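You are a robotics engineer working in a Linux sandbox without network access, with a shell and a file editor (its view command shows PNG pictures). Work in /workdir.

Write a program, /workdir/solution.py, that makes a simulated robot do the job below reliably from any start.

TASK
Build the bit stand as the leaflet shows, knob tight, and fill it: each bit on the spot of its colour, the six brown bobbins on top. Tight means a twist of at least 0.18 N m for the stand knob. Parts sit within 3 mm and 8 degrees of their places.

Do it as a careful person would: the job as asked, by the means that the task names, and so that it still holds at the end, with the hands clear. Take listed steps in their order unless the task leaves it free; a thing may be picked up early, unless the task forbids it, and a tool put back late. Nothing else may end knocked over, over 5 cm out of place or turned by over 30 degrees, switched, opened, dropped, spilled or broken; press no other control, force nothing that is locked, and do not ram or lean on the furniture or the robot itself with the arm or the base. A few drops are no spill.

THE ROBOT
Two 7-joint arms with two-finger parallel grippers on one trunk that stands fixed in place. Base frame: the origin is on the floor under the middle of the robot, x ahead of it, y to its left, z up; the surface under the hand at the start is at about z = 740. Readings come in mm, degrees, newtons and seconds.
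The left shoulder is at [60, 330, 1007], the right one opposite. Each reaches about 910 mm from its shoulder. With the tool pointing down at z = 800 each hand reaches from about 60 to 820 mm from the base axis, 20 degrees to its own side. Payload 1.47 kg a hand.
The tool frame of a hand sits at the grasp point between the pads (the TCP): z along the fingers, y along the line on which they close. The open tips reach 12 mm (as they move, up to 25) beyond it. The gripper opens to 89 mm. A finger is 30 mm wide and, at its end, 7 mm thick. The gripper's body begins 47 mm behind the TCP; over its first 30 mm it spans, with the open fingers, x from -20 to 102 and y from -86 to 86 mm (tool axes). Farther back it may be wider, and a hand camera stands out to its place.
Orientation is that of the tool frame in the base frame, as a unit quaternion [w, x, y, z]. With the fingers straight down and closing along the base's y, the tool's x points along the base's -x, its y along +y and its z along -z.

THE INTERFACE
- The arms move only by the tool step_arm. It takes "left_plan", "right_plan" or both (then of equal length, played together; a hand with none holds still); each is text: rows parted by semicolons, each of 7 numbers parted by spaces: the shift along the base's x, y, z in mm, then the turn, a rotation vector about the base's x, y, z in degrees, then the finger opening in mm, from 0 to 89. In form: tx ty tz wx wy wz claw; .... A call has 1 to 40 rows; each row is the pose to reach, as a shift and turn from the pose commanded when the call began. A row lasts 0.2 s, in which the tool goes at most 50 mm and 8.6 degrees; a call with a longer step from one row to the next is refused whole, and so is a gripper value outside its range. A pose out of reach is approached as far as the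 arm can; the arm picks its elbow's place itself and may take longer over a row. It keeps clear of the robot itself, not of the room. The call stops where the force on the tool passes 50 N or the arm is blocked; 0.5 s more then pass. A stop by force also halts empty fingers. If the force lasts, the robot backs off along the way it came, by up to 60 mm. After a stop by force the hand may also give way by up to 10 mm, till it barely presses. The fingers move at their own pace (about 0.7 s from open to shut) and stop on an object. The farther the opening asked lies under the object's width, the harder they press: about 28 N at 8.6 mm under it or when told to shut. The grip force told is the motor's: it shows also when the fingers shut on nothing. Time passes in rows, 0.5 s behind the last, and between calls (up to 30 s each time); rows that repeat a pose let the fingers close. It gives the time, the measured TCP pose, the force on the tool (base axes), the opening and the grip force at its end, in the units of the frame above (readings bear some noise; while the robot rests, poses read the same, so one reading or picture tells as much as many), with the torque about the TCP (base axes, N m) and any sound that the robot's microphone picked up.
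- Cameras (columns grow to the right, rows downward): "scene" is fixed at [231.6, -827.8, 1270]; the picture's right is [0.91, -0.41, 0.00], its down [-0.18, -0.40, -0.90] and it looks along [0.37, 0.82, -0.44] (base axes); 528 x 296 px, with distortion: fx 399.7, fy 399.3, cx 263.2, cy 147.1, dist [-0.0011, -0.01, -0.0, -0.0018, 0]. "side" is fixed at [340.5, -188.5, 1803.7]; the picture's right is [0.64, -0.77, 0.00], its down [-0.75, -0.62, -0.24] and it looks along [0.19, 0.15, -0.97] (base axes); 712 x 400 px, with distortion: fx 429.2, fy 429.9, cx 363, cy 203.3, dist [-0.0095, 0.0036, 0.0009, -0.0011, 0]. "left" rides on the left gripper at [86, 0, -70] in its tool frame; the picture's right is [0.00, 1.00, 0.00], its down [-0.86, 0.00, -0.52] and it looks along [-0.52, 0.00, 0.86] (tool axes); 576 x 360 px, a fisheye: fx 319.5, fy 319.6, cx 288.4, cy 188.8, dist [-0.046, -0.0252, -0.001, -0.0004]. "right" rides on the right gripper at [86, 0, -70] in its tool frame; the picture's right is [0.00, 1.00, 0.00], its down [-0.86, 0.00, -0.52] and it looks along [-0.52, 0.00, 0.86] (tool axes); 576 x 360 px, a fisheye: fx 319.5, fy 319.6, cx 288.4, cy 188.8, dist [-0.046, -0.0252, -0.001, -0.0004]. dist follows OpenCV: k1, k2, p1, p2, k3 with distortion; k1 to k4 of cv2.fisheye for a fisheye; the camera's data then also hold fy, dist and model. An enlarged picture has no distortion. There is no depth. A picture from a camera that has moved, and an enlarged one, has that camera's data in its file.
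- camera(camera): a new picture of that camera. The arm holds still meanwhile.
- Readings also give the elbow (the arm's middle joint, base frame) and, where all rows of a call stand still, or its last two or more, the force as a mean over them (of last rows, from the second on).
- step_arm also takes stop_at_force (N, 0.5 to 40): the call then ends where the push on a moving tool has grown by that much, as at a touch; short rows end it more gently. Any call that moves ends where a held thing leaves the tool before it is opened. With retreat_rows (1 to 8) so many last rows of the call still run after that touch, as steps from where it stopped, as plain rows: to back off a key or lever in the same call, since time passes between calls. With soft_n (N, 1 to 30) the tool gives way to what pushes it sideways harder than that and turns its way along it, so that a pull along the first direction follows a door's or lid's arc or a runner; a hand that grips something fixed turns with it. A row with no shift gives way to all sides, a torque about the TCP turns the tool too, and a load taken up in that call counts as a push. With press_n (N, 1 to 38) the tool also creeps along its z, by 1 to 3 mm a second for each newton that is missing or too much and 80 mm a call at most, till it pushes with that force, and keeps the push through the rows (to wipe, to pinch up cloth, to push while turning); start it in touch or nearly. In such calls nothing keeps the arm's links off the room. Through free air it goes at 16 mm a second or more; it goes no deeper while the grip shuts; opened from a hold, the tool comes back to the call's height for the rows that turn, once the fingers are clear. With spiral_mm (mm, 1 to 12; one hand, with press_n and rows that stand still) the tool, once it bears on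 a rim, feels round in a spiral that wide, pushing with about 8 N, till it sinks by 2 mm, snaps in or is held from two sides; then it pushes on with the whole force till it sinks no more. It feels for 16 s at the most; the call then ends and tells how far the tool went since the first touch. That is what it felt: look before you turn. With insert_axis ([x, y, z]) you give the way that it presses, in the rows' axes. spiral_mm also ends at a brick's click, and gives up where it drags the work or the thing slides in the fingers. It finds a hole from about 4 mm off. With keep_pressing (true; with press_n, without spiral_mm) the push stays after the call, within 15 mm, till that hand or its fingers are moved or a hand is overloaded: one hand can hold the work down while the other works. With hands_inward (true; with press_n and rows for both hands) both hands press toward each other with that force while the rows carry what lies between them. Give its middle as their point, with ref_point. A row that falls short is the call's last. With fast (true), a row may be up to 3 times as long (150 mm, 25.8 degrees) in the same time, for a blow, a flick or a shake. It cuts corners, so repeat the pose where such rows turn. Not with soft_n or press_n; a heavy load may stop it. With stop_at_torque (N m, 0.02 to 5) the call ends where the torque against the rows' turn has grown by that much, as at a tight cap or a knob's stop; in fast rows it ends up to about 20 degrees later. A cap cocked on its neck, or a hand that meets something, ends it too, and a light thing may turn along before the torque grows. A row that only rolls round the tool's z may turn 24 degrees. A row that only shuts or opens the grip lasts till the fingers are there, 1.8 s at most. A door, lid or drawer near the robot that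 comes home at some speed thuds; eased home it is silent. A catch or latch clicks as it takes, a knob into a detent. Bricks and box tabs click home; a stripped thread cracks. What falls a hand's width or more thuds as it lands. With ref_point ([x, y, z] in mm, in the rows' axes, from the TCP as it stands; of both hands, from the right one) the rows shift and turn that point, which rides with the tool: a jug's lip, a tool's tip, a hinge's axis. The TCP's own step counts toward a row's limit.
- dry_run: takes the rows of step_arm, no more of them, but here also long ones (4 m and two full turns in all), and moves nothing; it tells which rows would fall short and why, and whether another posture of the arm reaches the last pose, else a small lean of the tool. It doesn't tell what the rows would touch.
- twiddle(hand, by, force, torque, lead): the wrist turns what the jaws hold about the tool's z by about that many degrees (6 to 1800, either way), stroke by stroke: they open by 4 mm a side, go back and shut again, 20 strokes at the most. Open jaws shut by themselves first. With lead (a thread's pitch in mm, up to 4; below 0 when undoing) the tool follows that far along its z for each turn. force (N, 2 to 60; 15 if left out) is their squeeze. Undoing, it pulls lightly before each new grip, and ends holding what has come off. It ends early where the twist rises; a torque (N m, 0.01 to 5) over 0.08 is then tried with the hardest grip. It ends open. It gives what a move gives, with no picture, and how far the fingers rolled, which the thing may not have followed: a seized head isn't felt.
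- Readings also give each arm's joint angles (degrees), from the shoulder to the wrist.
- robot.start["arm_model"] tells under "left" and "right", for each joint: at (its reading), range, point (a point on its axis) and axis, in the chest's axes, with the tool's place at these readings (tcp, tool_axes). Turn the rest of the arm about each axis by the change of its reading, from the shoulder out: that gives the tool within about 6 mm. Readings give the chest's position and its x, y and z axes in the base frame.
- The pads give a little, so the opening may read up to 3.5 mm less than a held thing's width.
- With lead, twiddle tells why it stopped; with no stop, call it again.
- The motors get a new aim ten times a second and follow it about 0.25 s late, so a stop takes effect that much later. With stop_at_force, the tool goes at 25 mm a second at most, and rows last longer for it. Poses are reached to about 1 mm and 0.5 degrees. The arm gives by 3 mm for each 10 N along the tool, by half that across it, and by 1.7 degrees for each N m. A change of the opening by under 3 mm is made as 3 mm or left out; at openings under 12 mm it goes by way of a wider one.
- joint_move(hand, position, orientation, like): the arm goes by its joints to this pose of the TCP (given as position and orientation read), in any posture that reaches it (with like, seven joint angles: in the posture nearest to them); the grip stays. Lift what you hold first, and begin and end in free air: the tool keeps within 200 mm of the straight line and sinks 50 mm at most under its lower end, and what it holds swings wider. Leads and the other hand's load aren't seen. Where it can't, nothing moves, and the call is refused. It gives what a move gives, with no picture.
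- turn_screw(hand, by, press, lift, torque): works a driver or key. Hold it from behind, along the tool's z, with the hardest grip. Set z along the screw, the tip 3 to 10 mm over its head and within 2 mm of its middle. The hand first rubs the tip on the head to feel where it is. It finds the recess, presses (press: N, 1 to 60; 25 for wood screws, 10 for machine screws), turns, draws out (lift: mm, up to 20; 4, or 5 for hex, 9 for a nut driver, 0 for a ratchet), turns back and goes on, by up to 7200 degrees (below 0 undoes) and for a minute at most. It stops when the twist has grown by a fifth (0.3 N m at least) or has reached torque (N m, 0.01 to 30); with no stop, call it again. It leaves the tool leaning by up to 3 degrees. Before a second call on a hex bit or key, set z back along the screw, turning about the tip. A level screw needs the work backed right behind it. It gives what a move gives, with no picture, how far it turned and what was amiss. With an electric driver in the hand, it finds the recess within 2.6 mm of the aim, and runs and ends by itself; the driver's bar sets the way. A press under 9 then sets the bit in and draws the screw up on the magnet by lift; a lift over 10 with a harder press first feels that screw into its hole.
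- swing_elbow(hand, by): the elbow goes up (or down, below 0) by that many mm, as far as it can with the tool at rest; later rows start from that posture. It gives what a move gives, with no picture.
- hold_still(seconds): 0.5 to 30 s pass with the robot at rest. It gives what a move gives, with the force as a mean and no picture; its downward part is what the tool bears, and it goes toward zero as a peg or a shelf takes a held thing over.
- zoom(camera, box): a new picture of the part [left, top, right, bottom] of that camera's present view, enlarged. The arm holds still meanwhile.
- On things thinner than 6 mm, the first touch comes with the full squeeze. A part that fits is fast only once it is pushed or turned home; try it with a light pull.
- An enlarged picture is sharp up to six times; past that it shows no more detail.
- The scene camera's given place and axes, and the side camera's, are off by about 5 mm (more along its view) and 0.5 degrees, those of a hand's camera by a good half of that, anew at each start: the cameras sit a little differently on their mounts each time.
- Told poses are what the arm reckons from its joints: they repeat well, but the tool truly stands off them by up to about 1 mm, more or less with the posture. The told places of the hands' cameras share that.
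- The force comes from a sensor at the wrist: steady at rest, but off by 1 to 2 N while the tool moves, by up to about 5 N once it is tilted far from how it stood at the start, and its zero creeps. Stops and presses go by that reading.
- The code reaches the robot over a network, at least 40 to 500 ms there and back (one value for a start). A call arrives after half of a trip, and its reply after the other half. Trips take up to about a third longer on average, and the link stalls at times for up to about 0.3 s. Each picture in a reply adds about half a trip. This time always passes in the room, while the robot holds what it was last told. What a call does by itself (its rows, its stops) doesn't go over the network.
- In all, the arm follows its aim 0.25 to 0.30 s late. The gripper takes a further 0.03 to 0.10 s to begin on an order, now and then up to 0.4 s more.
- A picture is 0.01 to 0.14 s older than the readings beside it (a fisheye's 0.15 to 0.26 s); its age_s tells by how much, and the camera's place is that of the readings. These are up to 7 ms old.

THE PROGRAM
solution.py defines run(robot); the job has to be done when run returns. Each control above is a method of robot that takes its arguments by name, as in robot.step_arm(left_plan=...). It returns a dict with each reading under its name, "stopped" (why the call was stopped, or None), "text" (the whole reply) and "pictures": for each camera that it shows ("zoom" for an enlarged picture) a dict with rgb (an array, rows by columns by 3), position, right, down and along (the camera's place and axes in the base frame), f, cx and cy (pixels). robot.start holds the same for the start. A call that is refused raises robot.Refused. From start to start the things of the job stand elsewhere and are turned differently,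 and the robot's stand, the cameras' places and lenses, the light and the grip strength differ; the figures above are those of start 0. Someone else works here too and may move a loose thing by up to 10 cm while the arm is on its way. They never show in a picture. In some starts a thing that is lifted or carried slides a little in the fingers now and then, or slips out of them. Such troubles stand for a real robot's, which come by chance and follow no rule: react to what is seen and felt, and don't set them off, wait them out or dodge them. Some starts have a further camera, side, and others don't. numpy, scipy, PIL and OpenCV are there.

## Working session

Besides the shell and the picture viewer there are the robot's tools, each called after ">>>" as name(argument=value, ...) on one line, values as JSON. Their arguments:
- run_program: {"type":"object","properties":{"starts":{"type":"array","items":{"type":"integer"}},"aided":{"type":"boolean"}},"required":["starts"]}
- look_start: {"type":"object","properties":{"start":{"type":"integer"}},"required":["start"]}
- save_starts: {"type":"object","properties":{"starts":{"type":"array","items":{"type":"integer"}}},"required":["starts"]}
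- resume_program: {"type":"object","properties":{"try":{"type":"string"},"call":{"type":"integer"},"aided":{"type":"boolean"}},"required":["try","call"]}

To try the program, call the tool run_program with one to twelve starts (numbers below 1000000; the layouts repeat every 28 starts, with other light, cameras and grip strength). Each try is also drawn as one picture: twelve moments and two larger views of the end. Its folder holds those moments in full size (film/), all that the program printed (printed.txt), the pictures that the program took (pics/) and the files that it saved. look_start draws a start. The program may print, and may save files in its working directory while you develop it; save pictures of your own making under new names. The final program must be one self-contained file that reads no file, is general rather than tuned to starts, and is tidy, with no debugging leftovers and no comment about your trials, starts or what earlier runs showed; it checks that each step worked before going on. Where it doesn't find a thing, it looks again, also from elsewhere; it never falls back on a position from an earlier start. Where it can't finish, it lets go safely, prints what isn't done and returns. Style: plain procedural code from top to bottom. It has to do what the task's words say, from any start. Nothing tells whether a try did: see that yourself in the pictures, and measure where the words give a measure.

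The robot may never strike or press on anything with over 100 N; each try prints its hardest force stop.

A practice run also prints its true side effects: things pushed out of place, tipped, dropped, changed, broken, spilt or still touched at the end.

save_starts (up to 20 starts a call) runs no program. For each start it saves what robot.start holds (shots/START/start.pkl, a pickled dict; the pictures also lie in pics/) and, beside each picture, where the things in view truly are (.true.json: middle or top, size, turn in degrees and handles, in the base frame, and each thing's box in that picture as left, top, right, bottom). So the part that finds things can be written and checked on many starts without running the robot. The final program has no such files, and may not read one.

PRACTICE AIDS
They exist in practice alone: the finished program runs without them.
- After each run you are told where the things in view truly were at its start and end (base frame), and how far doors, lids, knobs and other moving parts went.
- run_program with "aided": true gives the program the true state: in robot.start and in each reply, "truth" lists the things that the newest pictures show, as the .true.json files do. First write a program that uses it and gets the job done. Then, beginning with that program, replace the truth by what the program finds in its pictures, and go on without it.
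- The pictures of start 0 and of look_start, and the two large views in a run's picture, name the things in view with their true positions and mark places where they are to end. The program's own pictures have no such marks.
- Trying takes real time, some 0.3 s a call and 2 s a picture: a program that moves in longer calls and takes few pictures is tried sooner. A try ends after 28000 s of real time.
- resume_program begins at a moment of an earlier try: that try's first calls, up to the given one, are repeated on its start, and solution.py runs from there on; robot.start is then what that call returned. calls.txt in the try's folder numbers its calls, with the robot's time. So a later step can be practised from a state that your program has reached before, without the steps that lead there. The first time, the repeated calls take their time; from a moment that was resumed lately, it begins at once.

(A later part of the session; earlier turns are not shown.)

```bash
cd /workdir; for s in 0 2; do echo start $s; grep -v '^ ' runs/012_start$s/log.txt | cut -c1-150 | grep -v '^===' | uniq -c | head -70; done; tail -1 runs/012_start0/log.txt
```

```text
start 0
      7 grey bit: the grey part is not where it was
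      1 grey bit: the grey bit does not go into its socket
      1 grey bit: the grey part is not where it was
      1 green bit: the green part is not where it was
      1 in place green bit [ 0.15  0.17 -0.09] [-0.01 -0.    1.  ] 0.7531294226646423
      1 blue bit: the blue bit cannot be fitted as it is held
      2 blue bit: the blue part is not where it was
      1 blue bit: joint_move was refused: it found no way there; nothing moved
      1 blue bit: the blue part is not where it was
      1 blue bit: the fingers met something beside the blue part
      1 blue bit: joint_move was refused: it found no way there; nothing moved
      1 blue bit: the fingers met something beside the blue part
      1 blue bit: the blue part is not where it was
      1 in place blue bit [-1.66 -1.1   0.01] [-0.02 -0.05  1.  ] 0.7426429986953735
     10 orange bit: the orange part is not where it was
      2 pink bit: the pink part is not where it was
      1 pink bit: the pink bit does not go into its socket
      7 pink bit: the left arm was stopped on its way
      9 purple bit: the purple part is not where it was
      2 red bit: the red part is not where it was
      1 red bit: the fingers met something beside the red part
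      2 red bit: the red part is not where it was
      1 red bit: the red bit does not go into its socket
      4 red bit: the left arm was stopped on its way
      1 in place yellow bit [ 0.9  -0.2   4.35] [-0.04  0.02  1.  ] 0.284007728099823
      1 yellow bit: the yellow bit is not in its place
      2 yellow bit: the left arm was stopped on its way
      1 in place yellow bit [-1.17 -0.17 -0.03] [ 0.   -0.03  1.  ] 0.7855663299560547
      1 black bit: joint_move was refused: it found no way there; nothing moved
      1 black bit: the black bit cannot be fitted as it is held
      3 black bit: joint_move was refused: it found no way there; nothing moved
      1 black bit: the black bit cannot be fitted as it is held
      1 black bit: joint_move was refused: it found no way there; nothing moved
      1 black bit: the black bit cannot be fitted as it is held
      1 black bit: the fingers met something beside the black part
      1 black bit: joint_move was refused: it found no way there; nothing moved
      2 white bit: the left arm was stopped on its way
      1 white bit: the white part is not where it was
      4 white bit: the left arm was stopped on its way
      1 white bit: the white part is not where it was
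      1 white bit: the left arm was stopped on its way
      1 spacer: the spacer cannot be fitted as it is held
      1 spacer: the fingers met something beside the spacer part
      4 spacer: the spacer cannot be fitted as it is held
      2 spacer: the fingers met something beside the spacer part
      2 spacer: the spacer cannot be fitted as it is held
      1 tier: the tier cannot be fitted as it is held
      1 in place tier [ 0.76 -0.97 -6.01] [-0.05  0.01  1.  ] 0.27385303378105164
      1 tier: the tier is not in its place
      2 tier: no loose tier part is in sight
      1 skipping a view: the left arm was stopped on its way
      1 tier: no loose tier part is in sight
      1 skipping a view: the left arm was stopped on its way
      2 tier: no loose tier part is in sight
      1 skipping a view: the left arm was stopped on its way
      2 tier: no loose tier part is in sight
      1 skipping a view: the left arm was stopped on its way
      1 tier: no loose tier part is in sight
      1 knob depth 2.8402677624993657
      1 knob depth 7.03958817101352 {'stopped': None, 'text': 't: 4111.7\nleft_position: [350.5, 519.8, 1020.5]\nleft_orientation: [0.0, 0.966, 0.001, 0.26]\n
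      1 knob depth 8.442510789924427 {'stopped': None, 'text': 't: 4176.2\nleft_position: [350.5, 519.9, 1020.5]\nleft_orientation: [0.0, 0.966, 0.001, 0.26]\
      1 knob depth 9.431587403941535 {'stopped': 'the twist at the wrist rose to the torque asked for', 'text': 't: 4211.7\nleft_position: [350.5, 519.8, 1020
      1 [-0.03, -0.1, 0.08]
      1 in place knob [-0.63  5.49  0.51] [ 0.01 -0.    1.  ] 0.6580033898353577
      1 knob: the knob is not in its place
      2 knob: no loose knob part is in sight
      1 skipping a view: the left arm was stopped on its way
      7 knob: no loose knob part is in sight
      1 Traceback (most recent call last):
      1 IndexError: list index out of range
start 2
      5 grey bit: the grey part is not where it was
      1 grey bit: the stand is not where it was
      1 grey bit: the grey part is not where it was
      1 grey bit: no loose grey part is in sight
      1 grey bit: the grey part is not where it was
      1 green bit: the stand is not where it was
      1 green bit: joint_move was refused: it found no way there; nothing moved
      1 green bit: the green part is not where it was
      1 green bit: the stand is not where it was
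      1 green bit: the left hand did not get where it was sent (None)
      1 green bit: the green bit cannot be fitted as it is held
      2 green bit: the stand is not where it was
      1 green bit: the green part is not where it was
      1 green bit: the left hand did not get where it was sent (stopped in row 2 (left hand): the held thing left the tool; the commanded pose is now the meas
      1 blue bit: the fingers met something beside the blue part
      1 blue bit: the stand is not where it was
      2 blue bit: the blue part is not where it was
      1 blue bit: joint_move was refused: it found no way there; nothing moved
      1 setting it down right here: joint_move was refused: it found no way there; nothing moved
      1 blue bit: the fingers met something beside the blue part
      3 blue bit: the blue part is not where it was
      1 blue bit: joint_move was refused: it found no way there; nothing moved
      1 setting it down right here: joint_move was refused: it found no way there; nothing moved
      1 orange bit: the left hand did not get where it was sent (None)
      1 setting it down right here: the left hand did not get where it was sent (None)
      8 orange bit: the orange bit is hemmed in
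      2 pink bit: the pink part is not where it was
      1 pink bit: joint_move was refused: it found no way there; nothing moved
      1 setting it down right here: joint_move was refused: it found no way there; nothing moved
      1 pink bit: the left arm was stopped on its way
      1 pink bit: the pink part is not where it was
      3 pink bit: the left arm was stopped on its way
      1 pink bit: joint_move was refused: it found no way there; nothing moved
      1 setting it down right here: joint_move was refused: it found no way there; nothing moved
      1 purple bit: joint_move was refused: it found no way there; nothing moved
      1 setting it down right here: a pose is out of the right arm's reach
      1 purple bit: the purple part is not where it was
      1 purple bit: joint_move was refused: it found no way there; nothing moved
      1 setting it down right here: a pose is out of the right arm's reach
      2 purple bit: the purple part is not where it was
      1 purple bit: joint_move was refused: it found no way there; nothing moved
      1 setting it down right here: a pose is out of the right arm's reach
      4 purple bit: the purple part is not where it was
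      1 red bit: the red part is not where it was
      1 red bit: joint_move was refused: it found no way there; nothing moved
      2 red bit: the red part is not where it was
      4 red bit: the fingers met something beside the red part
      2 red bit: the red part is not where it was
     10 yellow bit: the yellow part is not where it was
      1 black bit: joint_move was refused: it found no way there; nothing moved
      9 black bit: the left arm was stopped on its way
      4 white bit: the left arm was stopped on its way
      2 white bit: joint_move was refused: it found no way there; nothing moved
      1 white bit: the white bit cannot be fitted as it is held
      3 white bit: the left arm was stopped on its way
      1 spacer: the spacer cannot be fitted as it is held
      1 spacer: the fingers met something beside the spacer part
      2 spacer: the spacer cannot be fitted as it is held
      1 spacer: the fingers met something beside the spacer part
      2 spacer: the spacer cannot be fitted as it is held
      1 spacer: the fingers met something beside the spacer part
      2 spacer: the spacer cannot be fitted as it is held
      1 tier: the tier cannot be fitted as it is held
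      1 setting it down right here: the left hand did not get where it was sent (None)
      1 tier: the tier cannot be fitted as it is held
      4 tier: the stand is not where it was
      1 tier: the fingers met something beside the tier part
      1 tier: the left arm was stopped on its way
      2 tier: the stand is not where it was
      1 knob: the stand is not where it was
END calls 3123 real 6456 cpu 681
```

View /workdir/runs/012_start0/film.png

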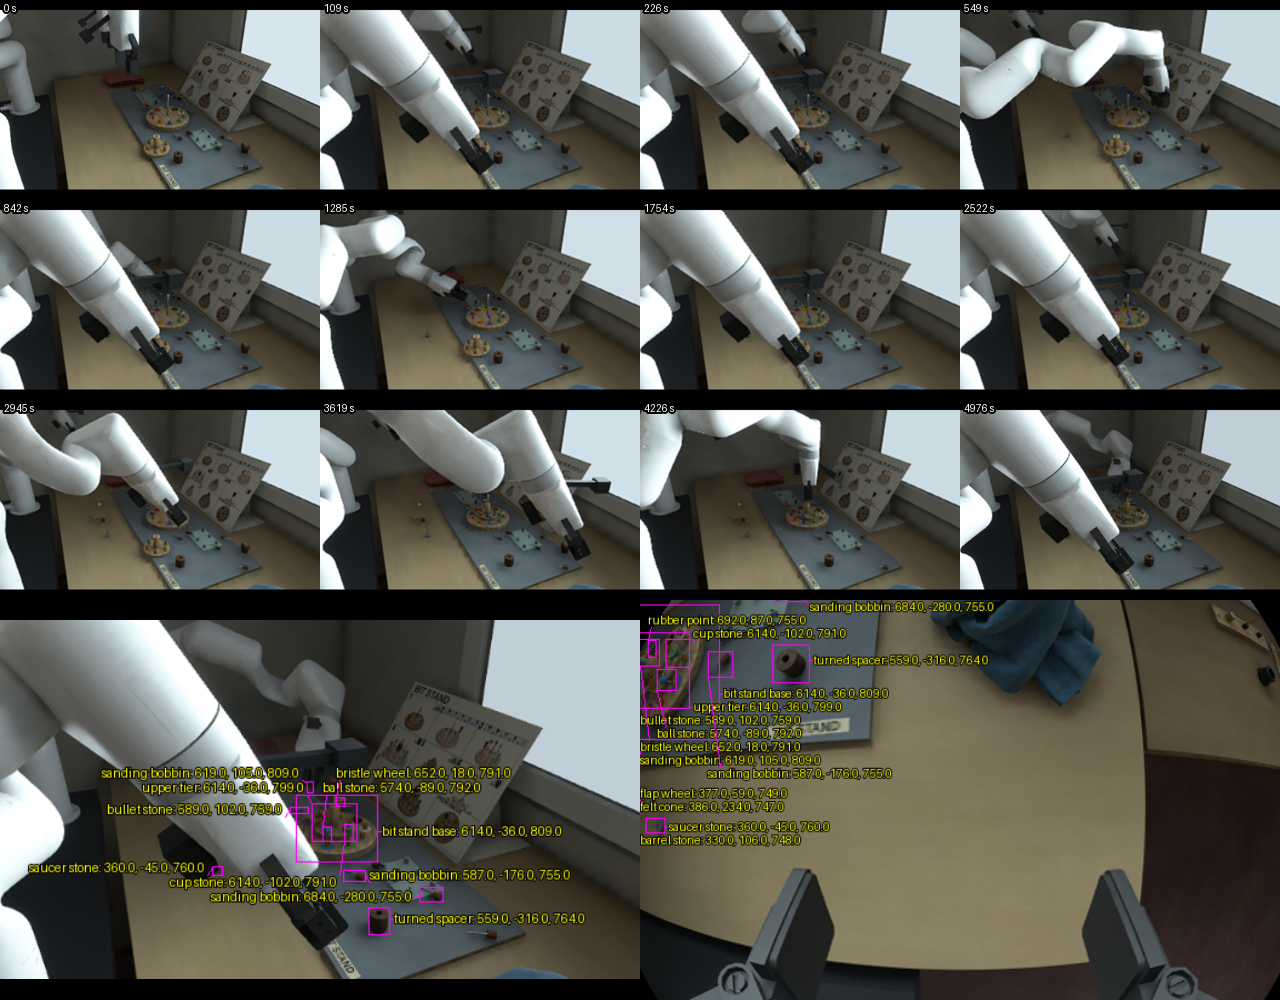

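```bash
cd /workdir && grep '^===' runs/012_start0/log.txt | head -30; sed -n 1,140p runs/012_start0/log.txt | cut -c1-220
```

```text
=== grey bit call 67 t94 real 123 cpu 16
=== grey bit call 95 t152 real 186 cpu 20
=== grey bit call 108 t173 real 210 cpu 23
=== grey bit call 127 t208 real 252 cpu 32
=== grey bit call 146 t242 real 289 cpu 41
=== grey bit call 165 t277 real 327 cpu 51
=== grey bit call 184 t311 real 368 cpu 59
=== grey bit call 203 t345 real 408 cpu 69
=== grey bit call 222 t379 real 450 cpu 78
=== grey bit call 301 t480 real 602 cpu 89
=== green bit call 333 t529 real 662 cpu 96
=== green bit call 362 t576 real 720 cpu 99
=== green bit call 376 t599 real 746 cpu 101
=== blue bit call 419 t661 real 804 cpu 103
=== blue bit call 446 t704 real 838 cpu 105
=== blue bit call 465 t734 real 865 cpu 111
=== blue bit call 478 t753 real 879 cpu 113
=== blue bit call 506 t792 real 911 cpu 115
=== blue bit call 525 t823 real 939 cpu 123
=== blue bit call 543 t850 real 960 cpu 125
=== blue bit call 571 t892 real 992 cpu 128
=== blue bit call 595 t929 real 1026 cpu 134
=== blue bit call 608 t948 real 1046 cpu 136
=== orange bit call 656 t1005 real 1122 cpu 139
=== orange bit call 670 t1033 real 1153 cpu 142
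=== orange bit call 684 t1060 real 1183 cpu 144
=== orange bit call 698 t1090 real 1213 cpu 147
=== orange bit call 712 t1116 real 1242 cpu 150
=== orange bit call 726 t1144 real 1269 cpu 153
=== orange bit call 740 t1172 real 1299 cpu 156
   #1 joint_move r  t3 p[ 349.4 -520.  1020.2] w88.8 g0.1 F[ 0.6  0.2 -0.3] J[-36 -45  -6 154  20  49 -52]  
   #2 joint_move l  t7 p[444.2 209.9 980.4] w88.8 g0.0 F[-0.1  0.3  0.2] J[ 17 -33   0 158   0  25   0]  
   #5 step_arm l3  t10 p[444.3 209.8 980.4] w23.6 g0.1 F[-0.2  0.2  0.2] J[ 17 -33   0 158   0  25   0]  left joints allow a turn about the tool's z of: [220.0, -220.0]
      fit calibrate_on_fingers n[7] d[-0.16  1.04 -4.28] t[ 0. -0.  0.] s0.68
      fit calibrate_on_fingers n[7] d[ 0.1  -0.05  0.08] t[ 0.29  0.6  -0.01] s0.67
   #8 step_arm l3  t13 p[444.3 209.8 980.4] w59.5 g0.0 F[0.  0.3 0. ] J[ 17 -33   0 158   0  25   0]  left joints allow a turn about the tool's z of: [220.0, -220.0]
      fit calibrate_on_fingers n[10] d[-0.28  0.16 -0.4 ] t[-0.34 -0.3   0.24] s0.69
   #11 joint_move l  t17 p[ 349.7  520.  1020.1] w59.5 g0.1 F[ 0.3  0.  -0.5] J[-36 -45  -7 154  20  49 -52]  
   #12 joint_move r  t19 p[ 443.5 -209.2  980.8] w88.8 g0.1 F[ 0.6 -0.2 -0.1] J[ 17 -33   1 157   0  25   0]  
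   #15 step_arm r3  t22 p[ 444.2 -209.1  980.9] w23.6 g0.0 F[ 0.3 -0.1 -0.2] J[ 17 -33   0 158   0  24   0]  right joints allow a turn about the tool's z of: [220.0, -220.0]
      fit calibrate_on_fingers n[17] d[0.66 1.21 5.35] t[-0.  0. -0.] s0.66
      fit calibrate_on_fingers n[17] d[0.03 0.02 0.  ] t[-0.25  0.32 -0.27] s0.67
   #18 step_arm r3  t25 p[ 444.2 -209.1  980.9] w59.5 g0.0 F[ 0.3  0.2 -0.3] J[ 17 -33   0 158   0  24   0]  right joints allow a turn about the tool's z of: [220.0, -220.0]
      fit calibrate_on_fingers n[20] d[-0.36 -0.04 -0.35] t[-0.08 -0.3   0.19] s0.71
   #21 step_arm r3  t28 p[ 444.2 -209.1  980.9] w88.8 g0.1 F[ 0.2  0.1 -0.3] J[ 17 -33   0 158   0  24   0]  right joints allow a turn about the tool's z of: [220.0, -220.0]
   #22 joint_move r  t29 p[ 472.1 -348.8  980.7] w88.8 g0.1 F[ 0.6  0.1 -0.3] J[ -2 -31   0 156   0  24   0]  
   #25 joint_move r  t32 p[ 692.  -349.   980.4] w88.8 g0.1 F[ 0.3  0.3 -0.1] J[ -2  12   0 112   0  25   0]  
   #28 joint_move r  t35 p[ 694.3 -131.3  980.8] w88.8 g0.0 F[ 0.4 -0.4 -0.3] J[ 17  18   0 104   0  27   0]  
   #31 joint_move r  t38 p[ 475.5 -135.9  981.2] w88.8 g0.2 F[ 0.6  0.1 -0.5] J[ 24 -20   1 148   0  22   0]  
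   #34 step_arm l3  t41 p[ 349.9  520.5 1019.7] w88.8 g0.1 F[0.1 0.1 0. ] J[-36 -45  -7 154  20  49 -52]  left joints allow a turn about the tool's z of: [190.0, -260.0]
   #35 joint_move r  t43 p[ 349.2 -520.6 1019.9] w88.8 g0.1 F[ 0.4 -0.4 -0.3] J[-36 -45  -7 154  20  49 -52]  
   #36 joint_move l  t46 p[475.8 125.6 981.1] w88.8 g0.0 F[0.1 0.7 0.1] J[ 26 -19   0 147  -1  22   1]  
   #39 joint_move l  t49 p[694.8 121.6 980.3] w88.8 g0.0 F[0.  0.4 0.2] J[ 18  19   0 103   0  27   0]  
   #42 joint_move l  t52 p[692.  339.4 980.7] w88.8 g0.1 F[0.  0.2 0. ] J[  0  12  -1 112   0  24  -1]  
   #45 joint_move l  t55 p[471.6 339.  981.2] w88.8 g0.1 F[-0.2  0.4  0.2] J[  0 -31  -1 156  -1  24   1]  
      fit find_base n[33, 38, 41] d[ 0.09 -0.27 -0.3 ] t[0.   0.   0.27] s0.80
   #48 joint_move l  t59 p[ 349.6  520.3 1020. ] w88.8 g0.1 F[-0.1  0.2 -0.1] J[-36 -45  -7 154  20  49 -52]  
   #49 joint_move r  t62 p[541.6 -80.  979.1] w88.8 g0.1 F[0.6 0.2 0. ] J[ 25   0   2 123   0  36   0]  
      fit calibrate_on_base n[51] d[0.18 0.48 0.21] t[-0.11  0.04 -0.17] s0.82
   #52 joint_move r  t67 p[542.5 -79.3 979. ] w88.8 g0.1 F[ 0.2 -0.1  0.3] J[ 24   0   4 123   0  36 110]  
      fit calibrate_on_base n[54] d[-0.39 -0.86 -0.04] t[-0.6   0.07 -0.26] s0.82
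   #55 joint_move r  t74 p[542.1 -79.7 979.4] w88.8 g0.1 F[ 0.3 -0.2 -0.2] J[  23    0    4  123    0   36 -110]  
      fit calibrate_on_base n[57] d[-1.59  0.52 -0.02] t[ 0.19  0.39 -0.01] s0.80
   cal right [-3.54  1.19  3.8   0.23  0.09 -0.04] [ 0.07 -0.23] 769.9017105904484
   #58 joint_move r  t77 p[ 349.2 -520.4 1020.1] w88.8 g0.1 F[0.6 0.2 0. ] J[-36 -45  -7 154  20  49 -52]  
   #59 joint_move l  t80 p[546.3   6.5 978.7] w88.8 g0.0 F[ 0.  -0.1 -0.1] J[ 35   7  -1 114   0  37   0]  
      fit calibrate_on_base n[61] d[-0.8  -0.19  0.27] t[-0.25  0.28 -0.24] s0.82
   #62 joint_move l  t86 p[546.3   5.9 978.7] w88.8 g0.0 F[-0.1  0.8 -0.3] J[  33    7    1  114    0   37 -110]  
      fit calibrate_on_base n[64] d[-2.57 -0.49  0.24] t[-0.19  0.5  -0.34] s0.79
   #65 joint_move l  t92 p[546.5   5.4 978.9] w88.8 g0.1 F[-0.6  0.4 -0.5] J[ 38   7  -5 114   1  37 109]  
      fit calibrate_on_base n[67] d[-1.74  1.21  0.14] t[ 0.44  0.16 -0.11] s0.81
   cal left [ 2.29  0.9  -4.1  -0.11  0.35  0.08] [ 0.11 -0.24] 770.0969841467631
      fit find_base n[33, 38, 41] d[ 0.56 -0.3  -0.6 ] t[0.   0.   0.34] s0.81
   stock 10.1s tier94@494,-209,794/1.0 pink87@557,89,756/0.0 red84@586,316,758/0.0 black84@752,112,754/-0.0 brown82@746,-243,755/-0.0 brown81@628,116,759/-0.0 white80@735,281,756/-0.2 purple79@736,138,759/0.0 orange78@58
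=== grey bit call 67 t94 real 123 cpu 16
   #68 joint_move l  t109 p[617.8 131.8 980.5] w88.8 g0.1 F[-0.4  0.2 -0.2] J[ 29   5  -8 122 -36  22  32]  
   #71 joint_move l  t113 p[642. 223. 981.] w88.8 g0.0 F[-0.4  0.2  0. ] J[ 11   5  -2 122  38  22 -33]  
   stock 3.1s purple72@736,138,759/-0.0 blue71@737,188,756/0.2 brown70@628,116,759/-0.0 grey63@682,171,760/-0.3
   plan_fitting 0.2s <kind=grey p=[681.85 171.12 759.63] R=[-0.1   0.95 -0.31] score=0.63> [[left, right], None]
   plan_shifting 0.5s [10.74, left, <kind=grey p=[ 6.  0. 17.] R=[ 0.97  0.   -0.26] lean=-75 station=0>, [681.41 175.25 777.17], z[ 0.06 -0.54 -0.84]]
   #74 step_arm l3  t120 p[641.9 222.9 980.7] w26.4 g0.0 F[-0.4  0.1 -0.2] J[ 12   5  -2 122  38  22 -33]  left joints allow a turn about the tool's z of: [140.0, -210.0]
   #75 joint_move l  t123 p[716.9 178.6 975.3] w26.4 g0.0 F[ 0.   0.2 -0.3] J[-1 37  6 70 31 70 89]  
   #76 step_arm l4  t125 p[715.  179.2 822.1] w26.4 g0.2 F[-0.3  0.   0. ] J[-1 46  7 80 35 54 79]  left joints allow a turn about the tool's z of: [290.0, -100.0]
      fit pick n[78] d[-1.19  0.85 -0.82] t[15.04  1.95  2.18] s0.65
   #79 step_arm l2  t128 p[680.9 172.  802. ] w26.4 g0.0 F[ 0.   0.4 -0.3] J[11 40 -1 89 24 48 92]  left joints allow a turn about the tool's z of: [310.0, -90.0]
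      fit pick n[78, 81] d[0.39 1.36 0.92] t[-1.72 -0.28 -0.74] s0.58
   #82 step_arm l1  t130 p[681.  172.5 802. ] w26.4 g0.1 F[-0.1  0.3 -0.3] J[ 9 41  0 89 26 48 90]  left joints allow a turn about the tool's z of: [310.0, -100.0]
   #83 step_arm l12 {'stop_at_force': 3} t133 p[681.2 172.8 777.9] w26.4 g0.0 F[ 0.   0.1 -0.5] J[ 9 43  1 89 26 45 88]  left joints allow a turn about the tool's z of: [310.0, -100.0]
   #84 step_arm l3  t135 p[681.2 172.9 777.8] w21.6 g27.8 F[-0.1  0.2 -0.1] J[ 9 43  1 89 26 45 88]  left joints allow a turn about the tool's z of: [310.0, -100.0]
   #85 step_arm l2  t136 p[681.1 173.3 827.4] w21.6 g27.4 F[-0.1  0.3 -0.1] J[ 9 38  0 89 25 50 91]  left joints allow a turn about the tool's z of: [310.0, -90.0]
      fit check_grip n[87] d[-0.23 -0.11  0.15] t[-1.79 -0.18  0.69] s0.78
      fit check_grip n[87] d[-0.07 -0.01  0.  ] t[-0.08  0.    0.11] s0.56
      grip <kind=grey p=[ 6.45 -0.31 16.83] R=[ 0.97 -0.01 -0.23] lean=-75 station=0 hand=left>
   #88 step_arm l4  t139 p[680.9 173.4 973.7] w21.6 g28.0 F[-0.2  0.3 -1.1] J[ 9 30 -2 78 21 69 98]  left joints allow a turn about the tool's z of: [310.0, -80.0]
   #89 joint_move l  t141 p[711.2  78.5 975. ] w21.6 g27.9 F[-0.1  0.4 -0.2] J[ 18  40   1  61   9  69 136]  
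   #90 step_arm l5  t143 p[710.6  79.2 812. ] w21.6 g27.6 F[-0.6  0.2 -0.4] J[ 18  48   1  76  11  47 131]  left joints allow a turn about the tool's z of: [340.0, -50.0]
      fit check_grip n[92] d[ 0.22  0.17 -0.06] t[-0.64 -0.36 -0.  ] s0.69
      fit check_grip n[92] d[-0.01 -0.01  0.  ] t[ 0.41  0.23 -0.03] s0.28
      grip <kind=grey p=[ 6.5  -0.05 16.88] R=[ 0.97 -0.01 -0.22] lean=-75 station=0 hand=left>
   #93 step_arm l12 {'stop_at_force': 2} t148 p[710.9  79.3 777.6] w21.6 g27.3 F[0.2 0.2 0.1] J[ 18  51   1  76  12  43 130] STOP stopped in row 12 (left hand): the force on the tool changed by as much as was asked; the 
   #94 step_arm l3  t149 p[710.9  79.3 777.6] w27.1 g0.1 F[-0.1  0.3 -0.2] J[ 18  51   1  76  12  43 130]  left joints allow a turn about the tool's z of: [340.0, -60.0]
   #95 step_arm l5  t152 p[711.5  78.1 974.1] w27.1 g0.0 F[-0.4  0.5  0.1] J[ 19  40  -1  62  10  68 134]  left joints allow a turn about the tool's z of: [330.0, -40.0]
=== grey bit call 95 t152 real 186 cpu 20
   #96 step_arm l3  t153 p[711.3  78.2 974. ] w88.8 g0.0 F[ 0.   0.5 -0.4] J[ 19  40  -1  62  10  68 134]  left joints allow a turn about the tool's z of: [330.0, -40.0]
   #97 joint_move l  t156 p[646.6  48.8 979.6] w88.8 g0.0 F[-0.6  0.4  0.1] J[ 30  15  -3 110 -32  23  28]  
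   #100 joint_move l  t160 p[681.  136.5 980.3] w88.8 g0.1 F[-0.1  0.7  0.1] J[  9  15   7 110  31  23 -27]  
   stock 2.2s black82@751,111,754/-0.0 purple70@737,140,759/0.1 grey68@711,84,759/0.0
   plan_fitting 0.3s <kind=grey p=[711.28  83.81 759.23] R=[-0.5   0.86  0.04] score=0.68> [[left, right], [6.04, left, <kind=grey p=[-9.  0. 14.] R=[-0.5   0.   -0.87] lean=30 station=0.00>, [707.77  89.83 774.34], z[ 0
   #103 step_arm l3  t166 p[681.1 136.6 980.2] w26.8 g0.2 F[-0.3  0.5  0.1] J[  9  15   7 110  30  23 -27]  left joints allow a turn about the tool's z of: [210.0, -210.0]
   #104 joint_move l  t168 p[677.9  72.4 974.9] w26.8 g0.0 F[-0.5 -0.1  0.1] J[   8   20    9  106   79   34 -107]  
   #105 step_arm l4  t170 p[677.6  72.5 820.2] w26.8 g0.1 F[-0.1  0.   0.4] J[   6   37   12  103   98   32 -134]  left joints allow a turn about the tool's z of: [40.0, -310.0]
      fit pick n[107] d[0. 0. 0.] t[0. 0. 0.] s0.00
grey bit: the grey part is not where it was
   #108 step_arm l4  t173 p[677.3  72.6 974. ] w26.8 g0.0 F[-0.4  0.2  0.1] J[   7   20   10  106   79   34 -108]  left joints allow a turn about the tool's z of: [70.0, -280.0]
=== grey bit call 108 t173 real 210 cpu 23
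   #109 step_arm l3  t175 p[677.3  72.5 974.2] w88.3 g0.1 F[-0.4  0.1  0. ] J[   6   20   10  106   79   34 -108]  left joints allow a turn about the tool's z of: [70.0, -280.0]
   #110 joint_move l  t178 p[642.6  58.9 980.7] w88.3 g0.1 F[-0.3  0.7 -0.3] J[ 32  14  -6 111 -29  23  26]  
   #113 joint_move l  t182 p[677.3 150.4 980.3] w88.3 g0.0 F[-0.5  0.1  0.3] J[  8  14   7 111  31  24 -28]  
   stock 7.1s black82@750,111,754/-0.0 brown82@628,116,759/-0.0 purple77@737,140,759/0.1 blue76@737,188,756/0.2 orange74@580,108,759/0.0 grey72@711,84,759/0.0 green66@716,-40,760/0.2
   #116 joint_move l  t192 p[643.7  39.  981.5] w88.3 g0.0 F[-0.4  0.2 -0.2] J[ 36  16  -8 108 -35  26  30]  
   #119 joint_move l  t196 p[682.7 139.6 980.1] w88.3 g0.0 F[-0.7  0.1  0. ] J[  9  15   7 109  30  24 -27]  
   stock 1.9s black81@751,111,754/-0.0 purple75@737,140,759/0.2 grey66@711,84,759/0.0
   plan_fitting 0.2s <kind=grey p=[711.32  83.64 759.16] R=[-0.51  0.86  0.02] score=0.66> [[left, right], [6.15, left, <kind=grey p=[-9.  0. 17.] R=[-0.5   0.   -0.87] lean=30 station=0.00>, [706.33  92.12 775.69], z[ 0
   #122 step_arm l3  t201 p[682.3 139.3 981.3] w27.1 g0.1 F[-0.3  0.3  0. ] J[  9  15   7 109  30  24 -27]  left joints allow a turn about the tool's z of: [210.0, -210.0]
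   #123 joint_move l  t204 p[675.9  74.3 975.6] w27.1 g0.1 F[-0.5  0.2 -0.1] J[   7   20    9  106   82   35 -110]  
   #124 step_arm l4  t205 p[676.2  74.2 819.7] w27.1 g0.0 F[-0.6  0.2 -0.1] J[   6   37   11  104  100   33 -136]  left joints allow a turn about the tool's z of: [40.0, -310.0]
      fit pick n[126] d[0. 0. 0.] t[0. 0. 0.] s0.00
grey bit: the grey part is not where it was
   #127 step_arm l4  t208 p[675.8  75.1 974.4] w27.1 g0.0 F[-0.4  0.1 -0.6] J[   7   20   10  107   81   34 -109]  left joints allow a turn about the tool's z of: [60.0, -280.0]
=== grey bit call 127 t208 real 252 cpu 32
   #128 step_arm l3  t210 p[676.1  75.  974.9] w88.8 g0.1 F[-0.4  0.5 -0.2] J[   7   20   10  107   81   34 -110]  left joints allow a turn about the tool's z of: [60.0, -280.0]
   #129 joint_move l  t213 p[647.7  70.4 980.2] w88.8 g0.2 F[-0.4  0.5 -0.2] J[ 29  13  -5 112 -23  21  21]  
   #132 joint_move l  t217 p[681.4 161.4 981.2] w88.8 g0.0 F[-0.4  0.5  0.1] J[  6  14   7 110  35  26 -31]  
   stock 6.3s black85@750,111,754/-0.0 brown82@628,116,759/0.0 purple79@737,140,759/0.1 blue77@737,189,756/0.2 orange76@580,109,759/0.1 grey73@711,83,759/0.0 green66@716,-40,757/0.2
   #135 joint_move l  t226 p[651.7  59.3 980.2] w88.8 g0.2 F[-0.7  0.5  0. ] J[ 30  15  -5 110 -26  22  23]  
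   #138 joint_move l  t230 p[680.3 133.9 980. ] w88.8 g0.1 F[-0.3  0.6  0. ] J[ 11  15   5 110  28  23 -24]  
   stock 2.4s black82@751,111,754/-0.0 purple70@738,140,759/0.1 grey69@711,84,759/0.0
   plan_fitting 0.3s <kind=grey p=[711.3   83.67 759.17] R=[-0.5   0.86  0.03] score=0.69> [[left, right], [6.73, left, <kind=grey p=[-9.  0. 14.] R=[-0.5   0.   -0.87] lean=30 station=0.00>, [707.64  89.93 774.15], z[ 0
   #141 step_arm l3  t235 p[680.3 133.7 980. ] w26.8 g0.0 F[-0.4  0.4 -0.2] J[ 11  15   5 110  27  23 -24]  left joints allow a turn about the tool's z of: [210.0, -210.0]
   #142 joint_move l  t238 p[677.5  73.  975.1] w26.8 g0.1 F[-0.5  0.2 -0.1] J[   7   20    9  106   81   34 -109]  
   #143 step_arm l4  t240 p[677.3  72.1 818.4] w26.8 g0.1 F[-0.4  0.4  0.1] J[   5   38   12  104  100   33 -136]  left joints allow a turn about the tool's z of: [40.0, -310.0]
      fit pick n[145] d[0. 0. 0.] t[0. 0. 0.] s0.00
grey bit: the grey part is not where it was
   #146 step_arm l4  t242 p[677.1  72.2 974.3] w26.8 g0.1 F[-0.5  0.   0.1] J[   6   20   10  106   81   34 -109]  left joints allow a turn about the tool's z of: [60.0, -280.0]
=== grey bit call 146 t242 real 289 cpu 41
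   #147 step_arm l3  t244 p[677.5  72.3 975.1] w88.3 g0.2 F[-0.4  0.4  0.1] J[   6   20   10  106   81   34 -110]  left joints allow a turn about the tool's z of: [60.0, -280.0]
   #148 joint_move l  t248 p[643.4  60.6 980.3] w88.3 g0.1 F[-0.7  0.6 -0.4] J[ 32  14  -7 112 -28  22  25]  
   #151 joint_move l  t251 p[672.6 138.3 979.9] w88.3 g0.0 F[-0.4  0.4 -0.4] J[ 11  13   6 112  24  21 -22]  
   stock 6.6s black86@751,111,754/-0.0 brown84@628,116,759/0.0 purple78@737,140,759/0.1 blue77@738,188,756/0.2 orange74@580,109,759/0.0 grey72@712,83,759/0.0 green67@716,-40,758/0.2 grey56@662,231,763/0.1
   #154 joint_move l  t261 p[645.8  43.6 982.1] w88.3 g0.1 F[-0.7  0.3 -0.5] J[ 36  16  -8 108 -33  25  29]  
   #157 joint_move l  t264 p[686.5 148.5 981.2] w88.3 g0.0 F[-0.4  0.7 -0.6] J[  7  16   8 108  35  26 -31]  
   stock 2.3s black83@751,111,754/-0.0 purple75@737,140,759/0.0 grey68@711,84,759/0.0
   plan_fitting 0.3s <kind=grey p=[711.26  83.8  759.21] R=[-0.51  0.86  0.04] score=0.68> [[left, right], [7.13, left, <kind=grey p=[-9.  0. 14.] R=[-0.5   0.   -0.87] lean=30 station=0.00>, [707.67  89.87 774.29], z[ 0
   #160 step_arm l3  t270 p[686.3 148.7 982. ] w27.1 g0.1 F[-0.7  0.5 -0.5] J[  7  16   8 108  35  26 -31]  left joints allow a turn about the tool's z of: [210.0, -210.0]
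   #161 joint_move l  t272 p[677.4  72.6 974.8] w27.1 g0.1 F[-1.   0.1 -0.2] J[   7   20   10  106   80   34 -108]  
   #162 step_arm l4  t274 p[678.   71.7 819.9] w27.1 g0.1 F[-0.5  0.2 -0.3] J[   5   38   12  103   98   32 -134]  left joints allow a turn about the tool's z of: [40.0, -310.0]
      fit pick n[164] d[0. 0. 0.] t[0. 0. 0.] s0.00
grey bit: the grey part is not where it was
   #165 step_arm l4  t277 p[677.6  71.9 974.4] w27.1 g0.1 F[-0.2  0.5  0.3] J[   7   20   10  106   80   34 -108]  left joints allow a turn about the tool's z of: [70.0, -280.0]
=== grey bit call 165 t277 real 327 cpu 51
   #166 step_arm l3  t279 p[677.7  71.9 974.2] w88.8 g0.0 F[-0.2  0.1  0.2] J[   7   20   10  106   80   34 -108]  left joints allow a turn about the tool's z of: [70.0, -280.0]
   #167 joint_move l  t282 p[636.3  41.1 982.4] w88.8 g0.0 F[-0.4  0.4 -0.3] J[ 36  15  -7 109 -36  27  32]  
   #170 joint_move l  t286 p[673.1 138.4 979.8] w88.8 g0.1 F[-0.6  0.4 -0.4] J[ 11  14   6 112  24  21 -22]  
   stock 5.9s black86@750,111,754/-0.0 brown81@628,116,759/-0.0 purple78@737,140,759/0.1 orange75@579,109,759/0.0 blue74@738,188,756/0.2 grey70@711,84,759/0.1 green66@716,-41,758/0.2
   #173 joint_move l  t295 p[636.4  21.3 984.4] w88.8 g0.2 F[-0.3  0.3  0. ] J[ 38  17  -6 105 -42  32  36]  
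   #176 joint_move l  t299 p[675.8 122.2 978.9] w88.8 g0.0 F[-0.6  0.4 -0.2] J[ 13  15   6 111  19  20 -18]  
   stock 1.9s black82@751,111,754/-0.0 purple77@737,140,759/0.2 grey65@712,83,759/-0.0
   plan_fitting 0.2s <kind=grey p=[711.68  82.6  759.23] R=[-0.52  0.85 -0.04] score=0.65> [[left, right], [7.47, left, <kind=grey p=[-9.  0. 20.] R=[-0.57  0.   -0.82] lean=35 station=0.00>, [705.44  92.88 777.57], z[ 0
   #179 step_arm l3  t304 p[675.8 122.2 978.9] w26.8 g0.0 F[-0.3  0.3 -0.2] J[ 12  15   6 111  20  20 -18]  left joints allow a turn about the tool's z of: [210.0, -210.0]
   #180 joint_move l  t307 p[676.2  75.1 975. ] w26.8 g0.1 F[-0.5  0.3 -0.2] J[   8   20    9  106   80   34 -108]  
```

```bash
cd /workdir && cat montage.py; ls runs/012_start0/dbg | wc -l; ls runs/012_start0/dbg | grep pick | head -60 | tr '\n' ' '
```

```text
import sys, cv2, numpy as np
def montage(files, cols, out, scale=1.0, labels=None):
    ims=[cv2.imread(f) if isinstance(f,str) else f for f in files]
    h=max(i.shape[0] for i in ims); w=max(i.shape[1] for i in ims)
    rows=(len(ims)+cols-1)//cols
    M=np.zeros((rows*h,cols*w,3),np.uint8)
    for k,i in enumerate(ims):
        y,x=(k//cols)*h,(k%cols)*w
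        M[y:y+i.shape[0],x:x+i.shape[1]]=i
        if labels: cv2.putText(M,str(labels[k]),(x+4,y+16),cv2.FONT_HERSHEY_SIMPLEX,0.5,(0,255,255),1)
    if scale!=1: M=cv2.resize(M,None,fx=scale,fy=scale,interpolation=cv2.INTER_AREA if scale<1 else cv2.INTER_CUBIC)
    cv2.imwrite(out,M)
if __name__=='__main__':
    montage(sys.argv[4:],int(sys.argv[1]),sys.argv[2],float(sys.argv[3]),[f.split('/')[-1] for f in sys.argv[4:]])
786
0078_pick.jpg 0081_pick.jpg 0107_pick.jpg 0126_pick.jpg 0145_pick.jpg 0164_pick.jpg 0183_pick.jpg 0202_pick.jpg 0221_pick.jpg 0240_pick.jpg 0243_pick.jpg 0332_pick.jpg 0345_pick.jpg 0348_pick.jpg 0375_pick.jpg 0389_pick.jpg 0392_pick.jpg 0431_pick.jpg 0434_pick.jpg 0464_pick.jpg 0477_pick.jpg 0490_pick.jpg 0493_pick.jpg 0524_pick.jpg 0537_pick.jpg 0540_pick.jpg 0555_pick.jpg 0558_pick.jpg 0589_pick.jpg 0592_pick.jpg 0607_pick.jpg 0620_pick.jpg 0623_pick.jpg 0669_pick.jpg 0683_pick.jpg 0697_pick.jpg 0711_pick.jpg 0725_pick.jpg 0739_pick.jpg 0753_pick.jpg 0767_pick.jpg 0781_pick.jpg 0795_pick.jpg 0808_pick.jpg 0821_pick.jpg 0834_pick.jpg 0837_pick.jpg 0929_pick.jpg 0948_pick.jpg 0967_pick.jpg 0970_pick.jpg 0997_pick.jpg 1017_pick.jpg 1037_pick.jpg 1056_pick.jpg 1076_pick.jpg 1096_pick.jpg 1116_pick.jpg 1129_pick.jpg 1148_pick.jpg 
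```

```bash
cd /workdir && cat > mm.py <<'EOF'
"mm.py run_start n1 n2 ... : montage of dbg pictures (prefix match or a-b range) -> tmp/m.png"
import sys,glob,os,cv2,numpy as np
d=sorted(glob.glob(f'/workdir/runs/{sys.argv[1].split("_")[0].zfill(3)}_start{sys.argv[1].split("_")[1]}*'))[0]
fs=sorted(glob.glob(d+'/dbg/*.jpg')); sel=[]; W=int(os.environ.get('W',320)); 
for a in sys.argv[2:]:
    name=None
    if ':' in a: a,name=a.split(':')
    lo,hi=map(int,a.split('-')) if '-' in a else (int(a),int(a))
    sel+=[f for f in fs if lo<=int(os.path.basename(f)[:4])<=hi and (not name or name in os.path.basename(f))]
cols=min(len(sel),1280//W); rows=-(-len(sel)//cols); M=np.zeros((rows*W,cols*W,3),np.uint8)
for k,f in enumerate(sel):
    im=cv2.imread(f); s=W/max(im.shape[:2]); im=cv2.resize(im,None,fx=s,fy=s,interpolation=cv2.INTER_AREA if s<1 else cv2.INTER_CUBIC)[:W,:W]
    y,x=k//cols*W,k%cols*W; M[y:y+im.shape[0],x:x+im.shape[1]]=im; cv2.putText(M,os.path.basename(f)[:-4],(x+3,y+13),0,0.45,(0,255,255),1)
cv2.imwrite('/workdir/tmp/m.png',M); print(len(sel))
EOF
python mm.py 12_0 78 81 107 240 243 332 345 348 375 389 392 464
```

```text
12
```

View /workdir/tmp/m.png

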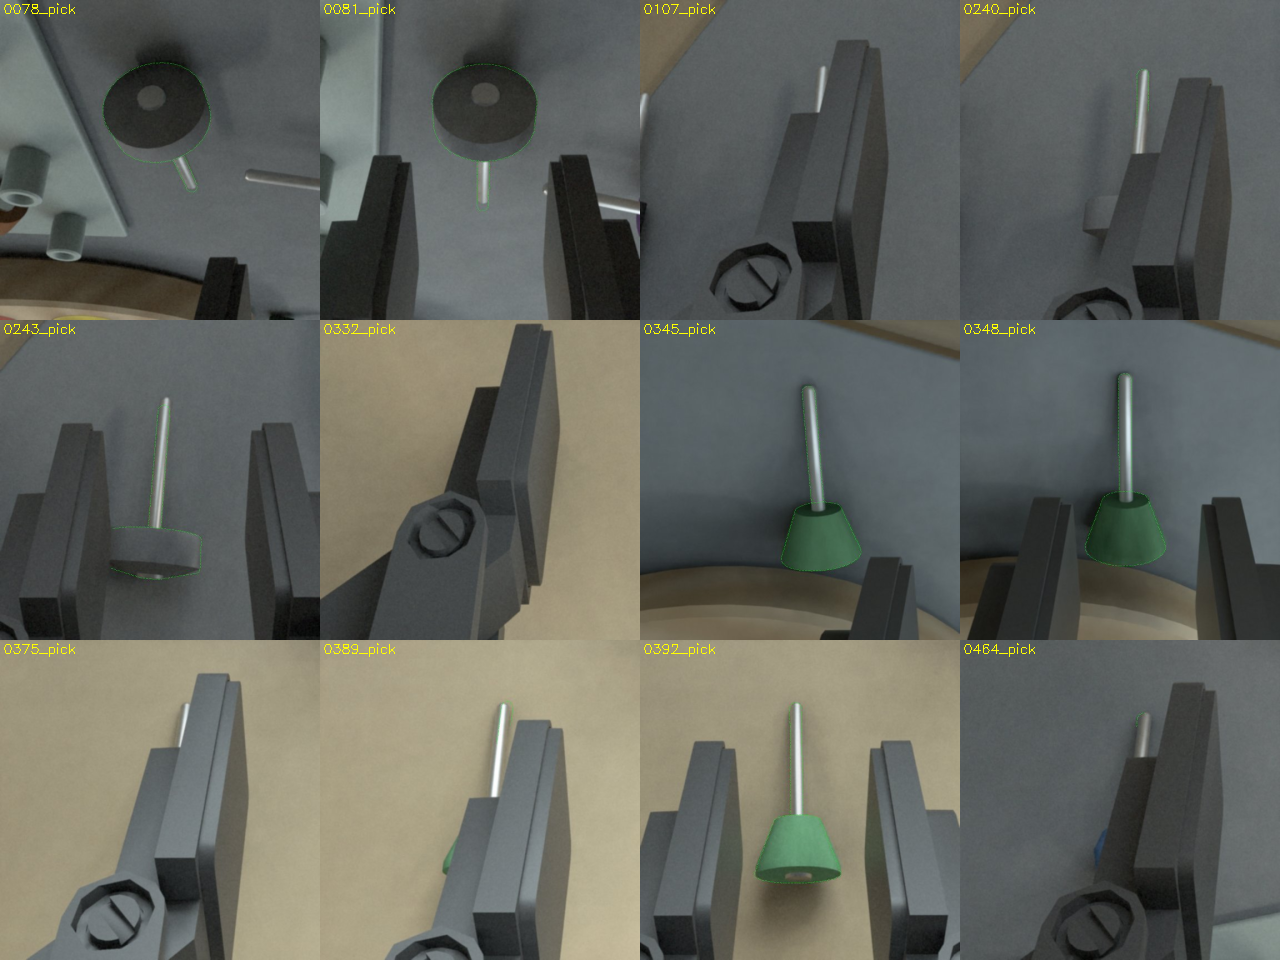

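```bash
cd /workdir && cat > lg.py <<'EOF'
"lg.py run_start lo hi : compact log between calls"
import sys,glob,re
d=sorted(glob.glob(f'/workdir/runs/{sys.argv[1].split("_")[0].zfill(3)}_start{sys.argv[1].split("_")[1]}*'))[0]
rs=[tuple(map(int,a.split('-'))) for a in sys.argv[2:]]; n=0
for l in open(d+'/log.txt'):
    m=re.match(r'\s+#(\d+)',l)
    if m: n=int(m[1])
    if any(a<=n<=b for a,b in rs):
        l=re.sub(r'\w+ joints allow.*?\]','',l); l=re.sub(r'; the commanded pose is now.*','',l); l=re.sub(r'\s+',' ',l).replace('[ ','[').replace('step_arm','sa').replace('joint_move','jm').replace('stop_at_force','saf').replace('stopped in row','row').replace('the force on the tool changed by as much as was asked','touch')
        l=re.sub(r'\((left|right) hand\)','',l)
        print(l[:260])
EOF
grep -B2 -A1 'REFUSED' runs/012_start0/log.txt | grep -v '^--' | sed -E 's/\w+ joints allow.*//; s/ +/ /g' | cut -c1-170 | head -24; echo; grep -B1 'joint_move.*STOP' runs/012_start0/log.txt | grep -v '^--' | sed -E 's/\w+ joints allow.*//; s/ +/ /g' | cut -c1-250 | head -24
```

```text
 grip <kind=blue p=[-10.79 -0.26 21.65] R=[-0.43 -0.05 -0.9 ] lean=25 station=0.00 hand=left>
 #500 step_arm l4 t781 p[666. 209.5 974.1] w15.1 g28.1 F[-1.1 0.3 -0.7] J[ 12 11 0 133 3 -21 -2] 
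 #501 joint_move REFUSED it found no way there; nothing moved
blue bit: joint_move was refused: it found no way there; nothing moved
 grip <kind=blue p=[-14.9 -0.19 18.78] R=[-0.57 -0.04 -0.82] lean=35 station=0.00 hand=left>
 #565 step_arm l4 t881 p[674.3 209. 974.8] w15.1 g27.6 F[-0.9 0.1 -0.5] J[-12 12 21 128 -12 -7 5] 
 #566 joint_move REFUSED it found no way there; nothing moved
blue bit: joint_move was refused: it found no way there; nothing moved
 grip <kind=black p=[-11.83 -0.14 21.1 ] R=[-0.58 -0. -0.82] lean=35 station=0.00 hand=left>
 #1464 step_arm l4 t2286 p[746.1 120.7 974.8] w11.5 g28.1 F[-0.7 -0.9 -0.7] J[ 2 31 8 89 64 42 -97] 
 #1465 joint_move REFUSED it found no way there; nothing moved
black bit: joint_move was refused: it found no way there; nothing moved
 grip <kind=black p=[-12.01 -0.08 20.88] R=[-0.58 0.01 -0.81] lean=35 station=0.00 hand=left>
 #1531 step_arm l4 t2393 p[674.1 93.4 975.2] w11.5 g27.6 F[-0.6 -0.7 -0.2] J[ 24 17 -2 124 5 -16 -3] 
 #1532 joint_move REFUSED it found no way there; nothing moved
black bit: joint_move was refused: it found no way there; nothing moved
 grip <kind=black p=[-13.62 -0.09 19.93] R=[-0.59 0.01 -0.81] lean=35 station=0.00 hand=left>
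 #1565 step_arm l4 t2447 p[676.3 92.9 975.4] w11.5 g27.6 F[-0.8 -0.9 -0.7] J[ 21 18 2 123 11 -16 -9] 
 #1566 joint_move REFUSED it found no way there; nothing moved
black bit: joint_move was refused: it found no way there; nothing moved
 grip <kind=black p=[-11.59 -0.11 20.99] R=[-0.58 -0. -0.82] lean=35 station=0.00 hand=left>
 #1599 step_arm l4 t2503 p[673.4 93.8 975.6] w11.5 g27.4 F[-0.8 -0.4 0. ] J[ 24 17 -2 124 3 -15 -2] 
 #1600 joint_move REFUSED it found no way there; nothing moved
black bit: joint_move was refused: it found no way there; nothing moved

 #894 joint_move l t1424 p[311.4 71.7 979.1] w88.8 g0.0 F[-0.7 0.1 -0.5] J[ 43 -46 7 167 -12 26 15] 
 #897 joint_move l t1428 p[345.3 90.2 976. ] w88.8 g0.0 F[-1.6 0.5 -0.5] J[ 39 -41 0 163 5 27 -5] STOP stopped (left hand): the arm was blocked (forearm on something outside); the commanded pose is now the measured one the left forearm leant on somet
=== pink bit call 897 t1428 real 1606 cpu 177
 #898 joint_move l t1429 p[326.6 85. 976.4] w88.8 g0.1 F[-1. -0.2 -0.4] J[ 41 -46 3 167 -3 25 4] STOP stopped (left hand): the arm was blocked (forearm on something outside); the commanded pose is now the measured one the left forearm leant on someth
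 #899 joint_move l t1431 p[302.1 60.8 979.6] w88.8 g0.0 F[-0.9 0. -0.6] J[ 44 -45 9 166 -19 27 23] the left forearm leant on something, up to 10 N|hardest press of base, trunk or arm so far: 81 N|stops so far: 2
 #902 joint_move l t1434 p[348.7 93.8 972.3] w88.8 g0.0 F[-1. 0.2 -0.4] J[ 41 -40 -3 163 9 26 -11] STOP stopped (left hand): the arm was blocked (forearm on something outside); the commanded pose is now the measured one the left forearm leant on some
 #903 joint_move l t1436 p[300.7 59.4 979.7] w88.8 g0.0 F[-0.8 0.3 -0.4] J[ 45 -45 9 165 -20 28 24] hardest press of base, trunk or arm so far: 81 N|stops so far: 3
 #906 joint_move l t1440 p[354.1 100.7 973.4] w88.8 g0.1 F[-1.2 0. -0.5] J[ 39 -40 -4 162 12 28 -13] STOP stopped (left hand): the arm was blocked (forearm on something outside); the commanded pose is now the measured one the left forearm leant on so
 #907 joint_move l t1441 p[302.3 61.2 980. ] w88.8 g0.1 F[-0.9 0. -0.4] J[ 44 -45 9 165 -19 27 23] hardest press of base, trunk or arm so far: 81 N|stops so far: 4
 #910 joint_move l t1445 p[338.4 84. 973.5] w88.8 g0.0 F[-0.9 0.3 -0.5] J[ 42 -42 -1 165 1 24 -1] STOP stopped (left hand): the arm was blocked (forearm on something outside); the commanded pose is now the measured one the left forearm leant on somet
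 #911 joint_move l t1446 p[299.5 57.6 980.5] w88.8 g0.0 F[-0.7 0.4 -0.4] J[ 45 -45 10 165 -20 28 25] hardest press of base, trunk or arm so far: 81 N|stops so far: 5
 #914 joint_move l t1450 p[341.9 86.4 973. ] w88.8 g0.1 F[-1.4 0.1 -0.3] J[ 42 -41 -2 164 4 24 -5] STOP stopped (left hand): the arm was blocked (forearm on something outside); the commanded pose is now the measured one the left forearm leant on some
 #915 joint_move l t1452 p[290.9 48.1 981.5] w88.8 g0.0 F[-0.8 0.2 -0.4] J[ 47 -43 11 163 -26 31 31] hardest press of base, trunk or arm so far: 81 N|stops so far: 6
 #918 joint_move l t1456 p[345.4 91.3 972.5] w88.8 g0.0 F[-0.8 0.5 -0.6] J[ 42 -41 -4 164 7 26 -8] STOP stopped (left hand): the arm was blocked (forearm on something outside); the commanded pose is now the measured one the left forearm leant on some
 #1286 joint_move l t2047 p[286.7 45.7 981.9] w88.8 g0.1 F[-0.4 0. -0.2] J[ 50 -43 10 162 -29 33 34] hardest press of base, trunk or arm so far: 81 N|stops so far: 7
 #1289 joint_move l t2051 p[343. 91.1 971.3] w88.8 g0.0 F[-0.9 -0.1 -0.5] J[ 42 -41 -4 164 6 26 -7] STOP stopped (left hand): the arm was blocked (forearm on something outside); the commanded pose is now the measured one the left forearm leant on som
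 #1290 joint_move l t2053 p[296.4 56.2 980.5] w88.8 g0.0 F[-0.5 -0.1 -0.2] J[ 46 -45 10 165 -22 29 26] hardest press of base, trunk or arm so far: 81 N|stops so far: 8
 #1293 joint_move l t2057 p[347.2 94.7 973.2] w88.8 g0.1 F[-0.7 -0.2 0. ] J[ 41 -41 -3 163 8 27 -9] STOP stopped (left hand): the arm was blocked (forearm on something outside); the commanded pose is now the measured one the left forearm leant on som
 #1294 joint_move l t2058 p[291.6 51.1 981.1] w88.8 g0.1 F[-1.1 -0.5 -0.4] J[ 47 -44 11 164 -25 30 30] hardest press of base, trunk or arm so far: 81 N|stops so far: 9
 #1297 joint_move l t2062 p[351.6 99.4 973.1] w88.8 g0.0 F[-1.1 -0.1 -0.2] J[ 40 -40 -4 162 13 29 -14] STOP stopped (left hand): the arm was blocked; the commanded pose is now the measured one the left forearm leant on something, up to 69 N|hardest p
=== red bit call 1297 t2062 real 2362 cpu 260
 #1298 joint_move l t2064 p[347.5 89.6 974.9] w88.8 g0.2 F[-0.8 0. -0.4] J[ 40 -41 -2 164 7 25 -8] STOP stopped (left hand): the arm was blocked (forearm on something outside); the commanded pose is now the measured one the left forearm leant on some
 #1397 joint_move l t2193 p[295. 48.8 980.8] w88.8 g0.1 F[-0.7 -0.3 -0.2] J[ 46 -43 11 164 -25 29 29] hardest press of base, trunk or arm so far: 81 N|stops so far: 11
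 #1400 joint_move l t2197 p[361. 102.1 975.3] w88.8 g0.1 F[-1. 0.1 -0.4] J[ 40 -39 -8 162 19 27 -22] STOP stopped (left hand): the arm was blocked (forearm on something outside); the commanded pose is now the measured one the left forearm leant on so
```

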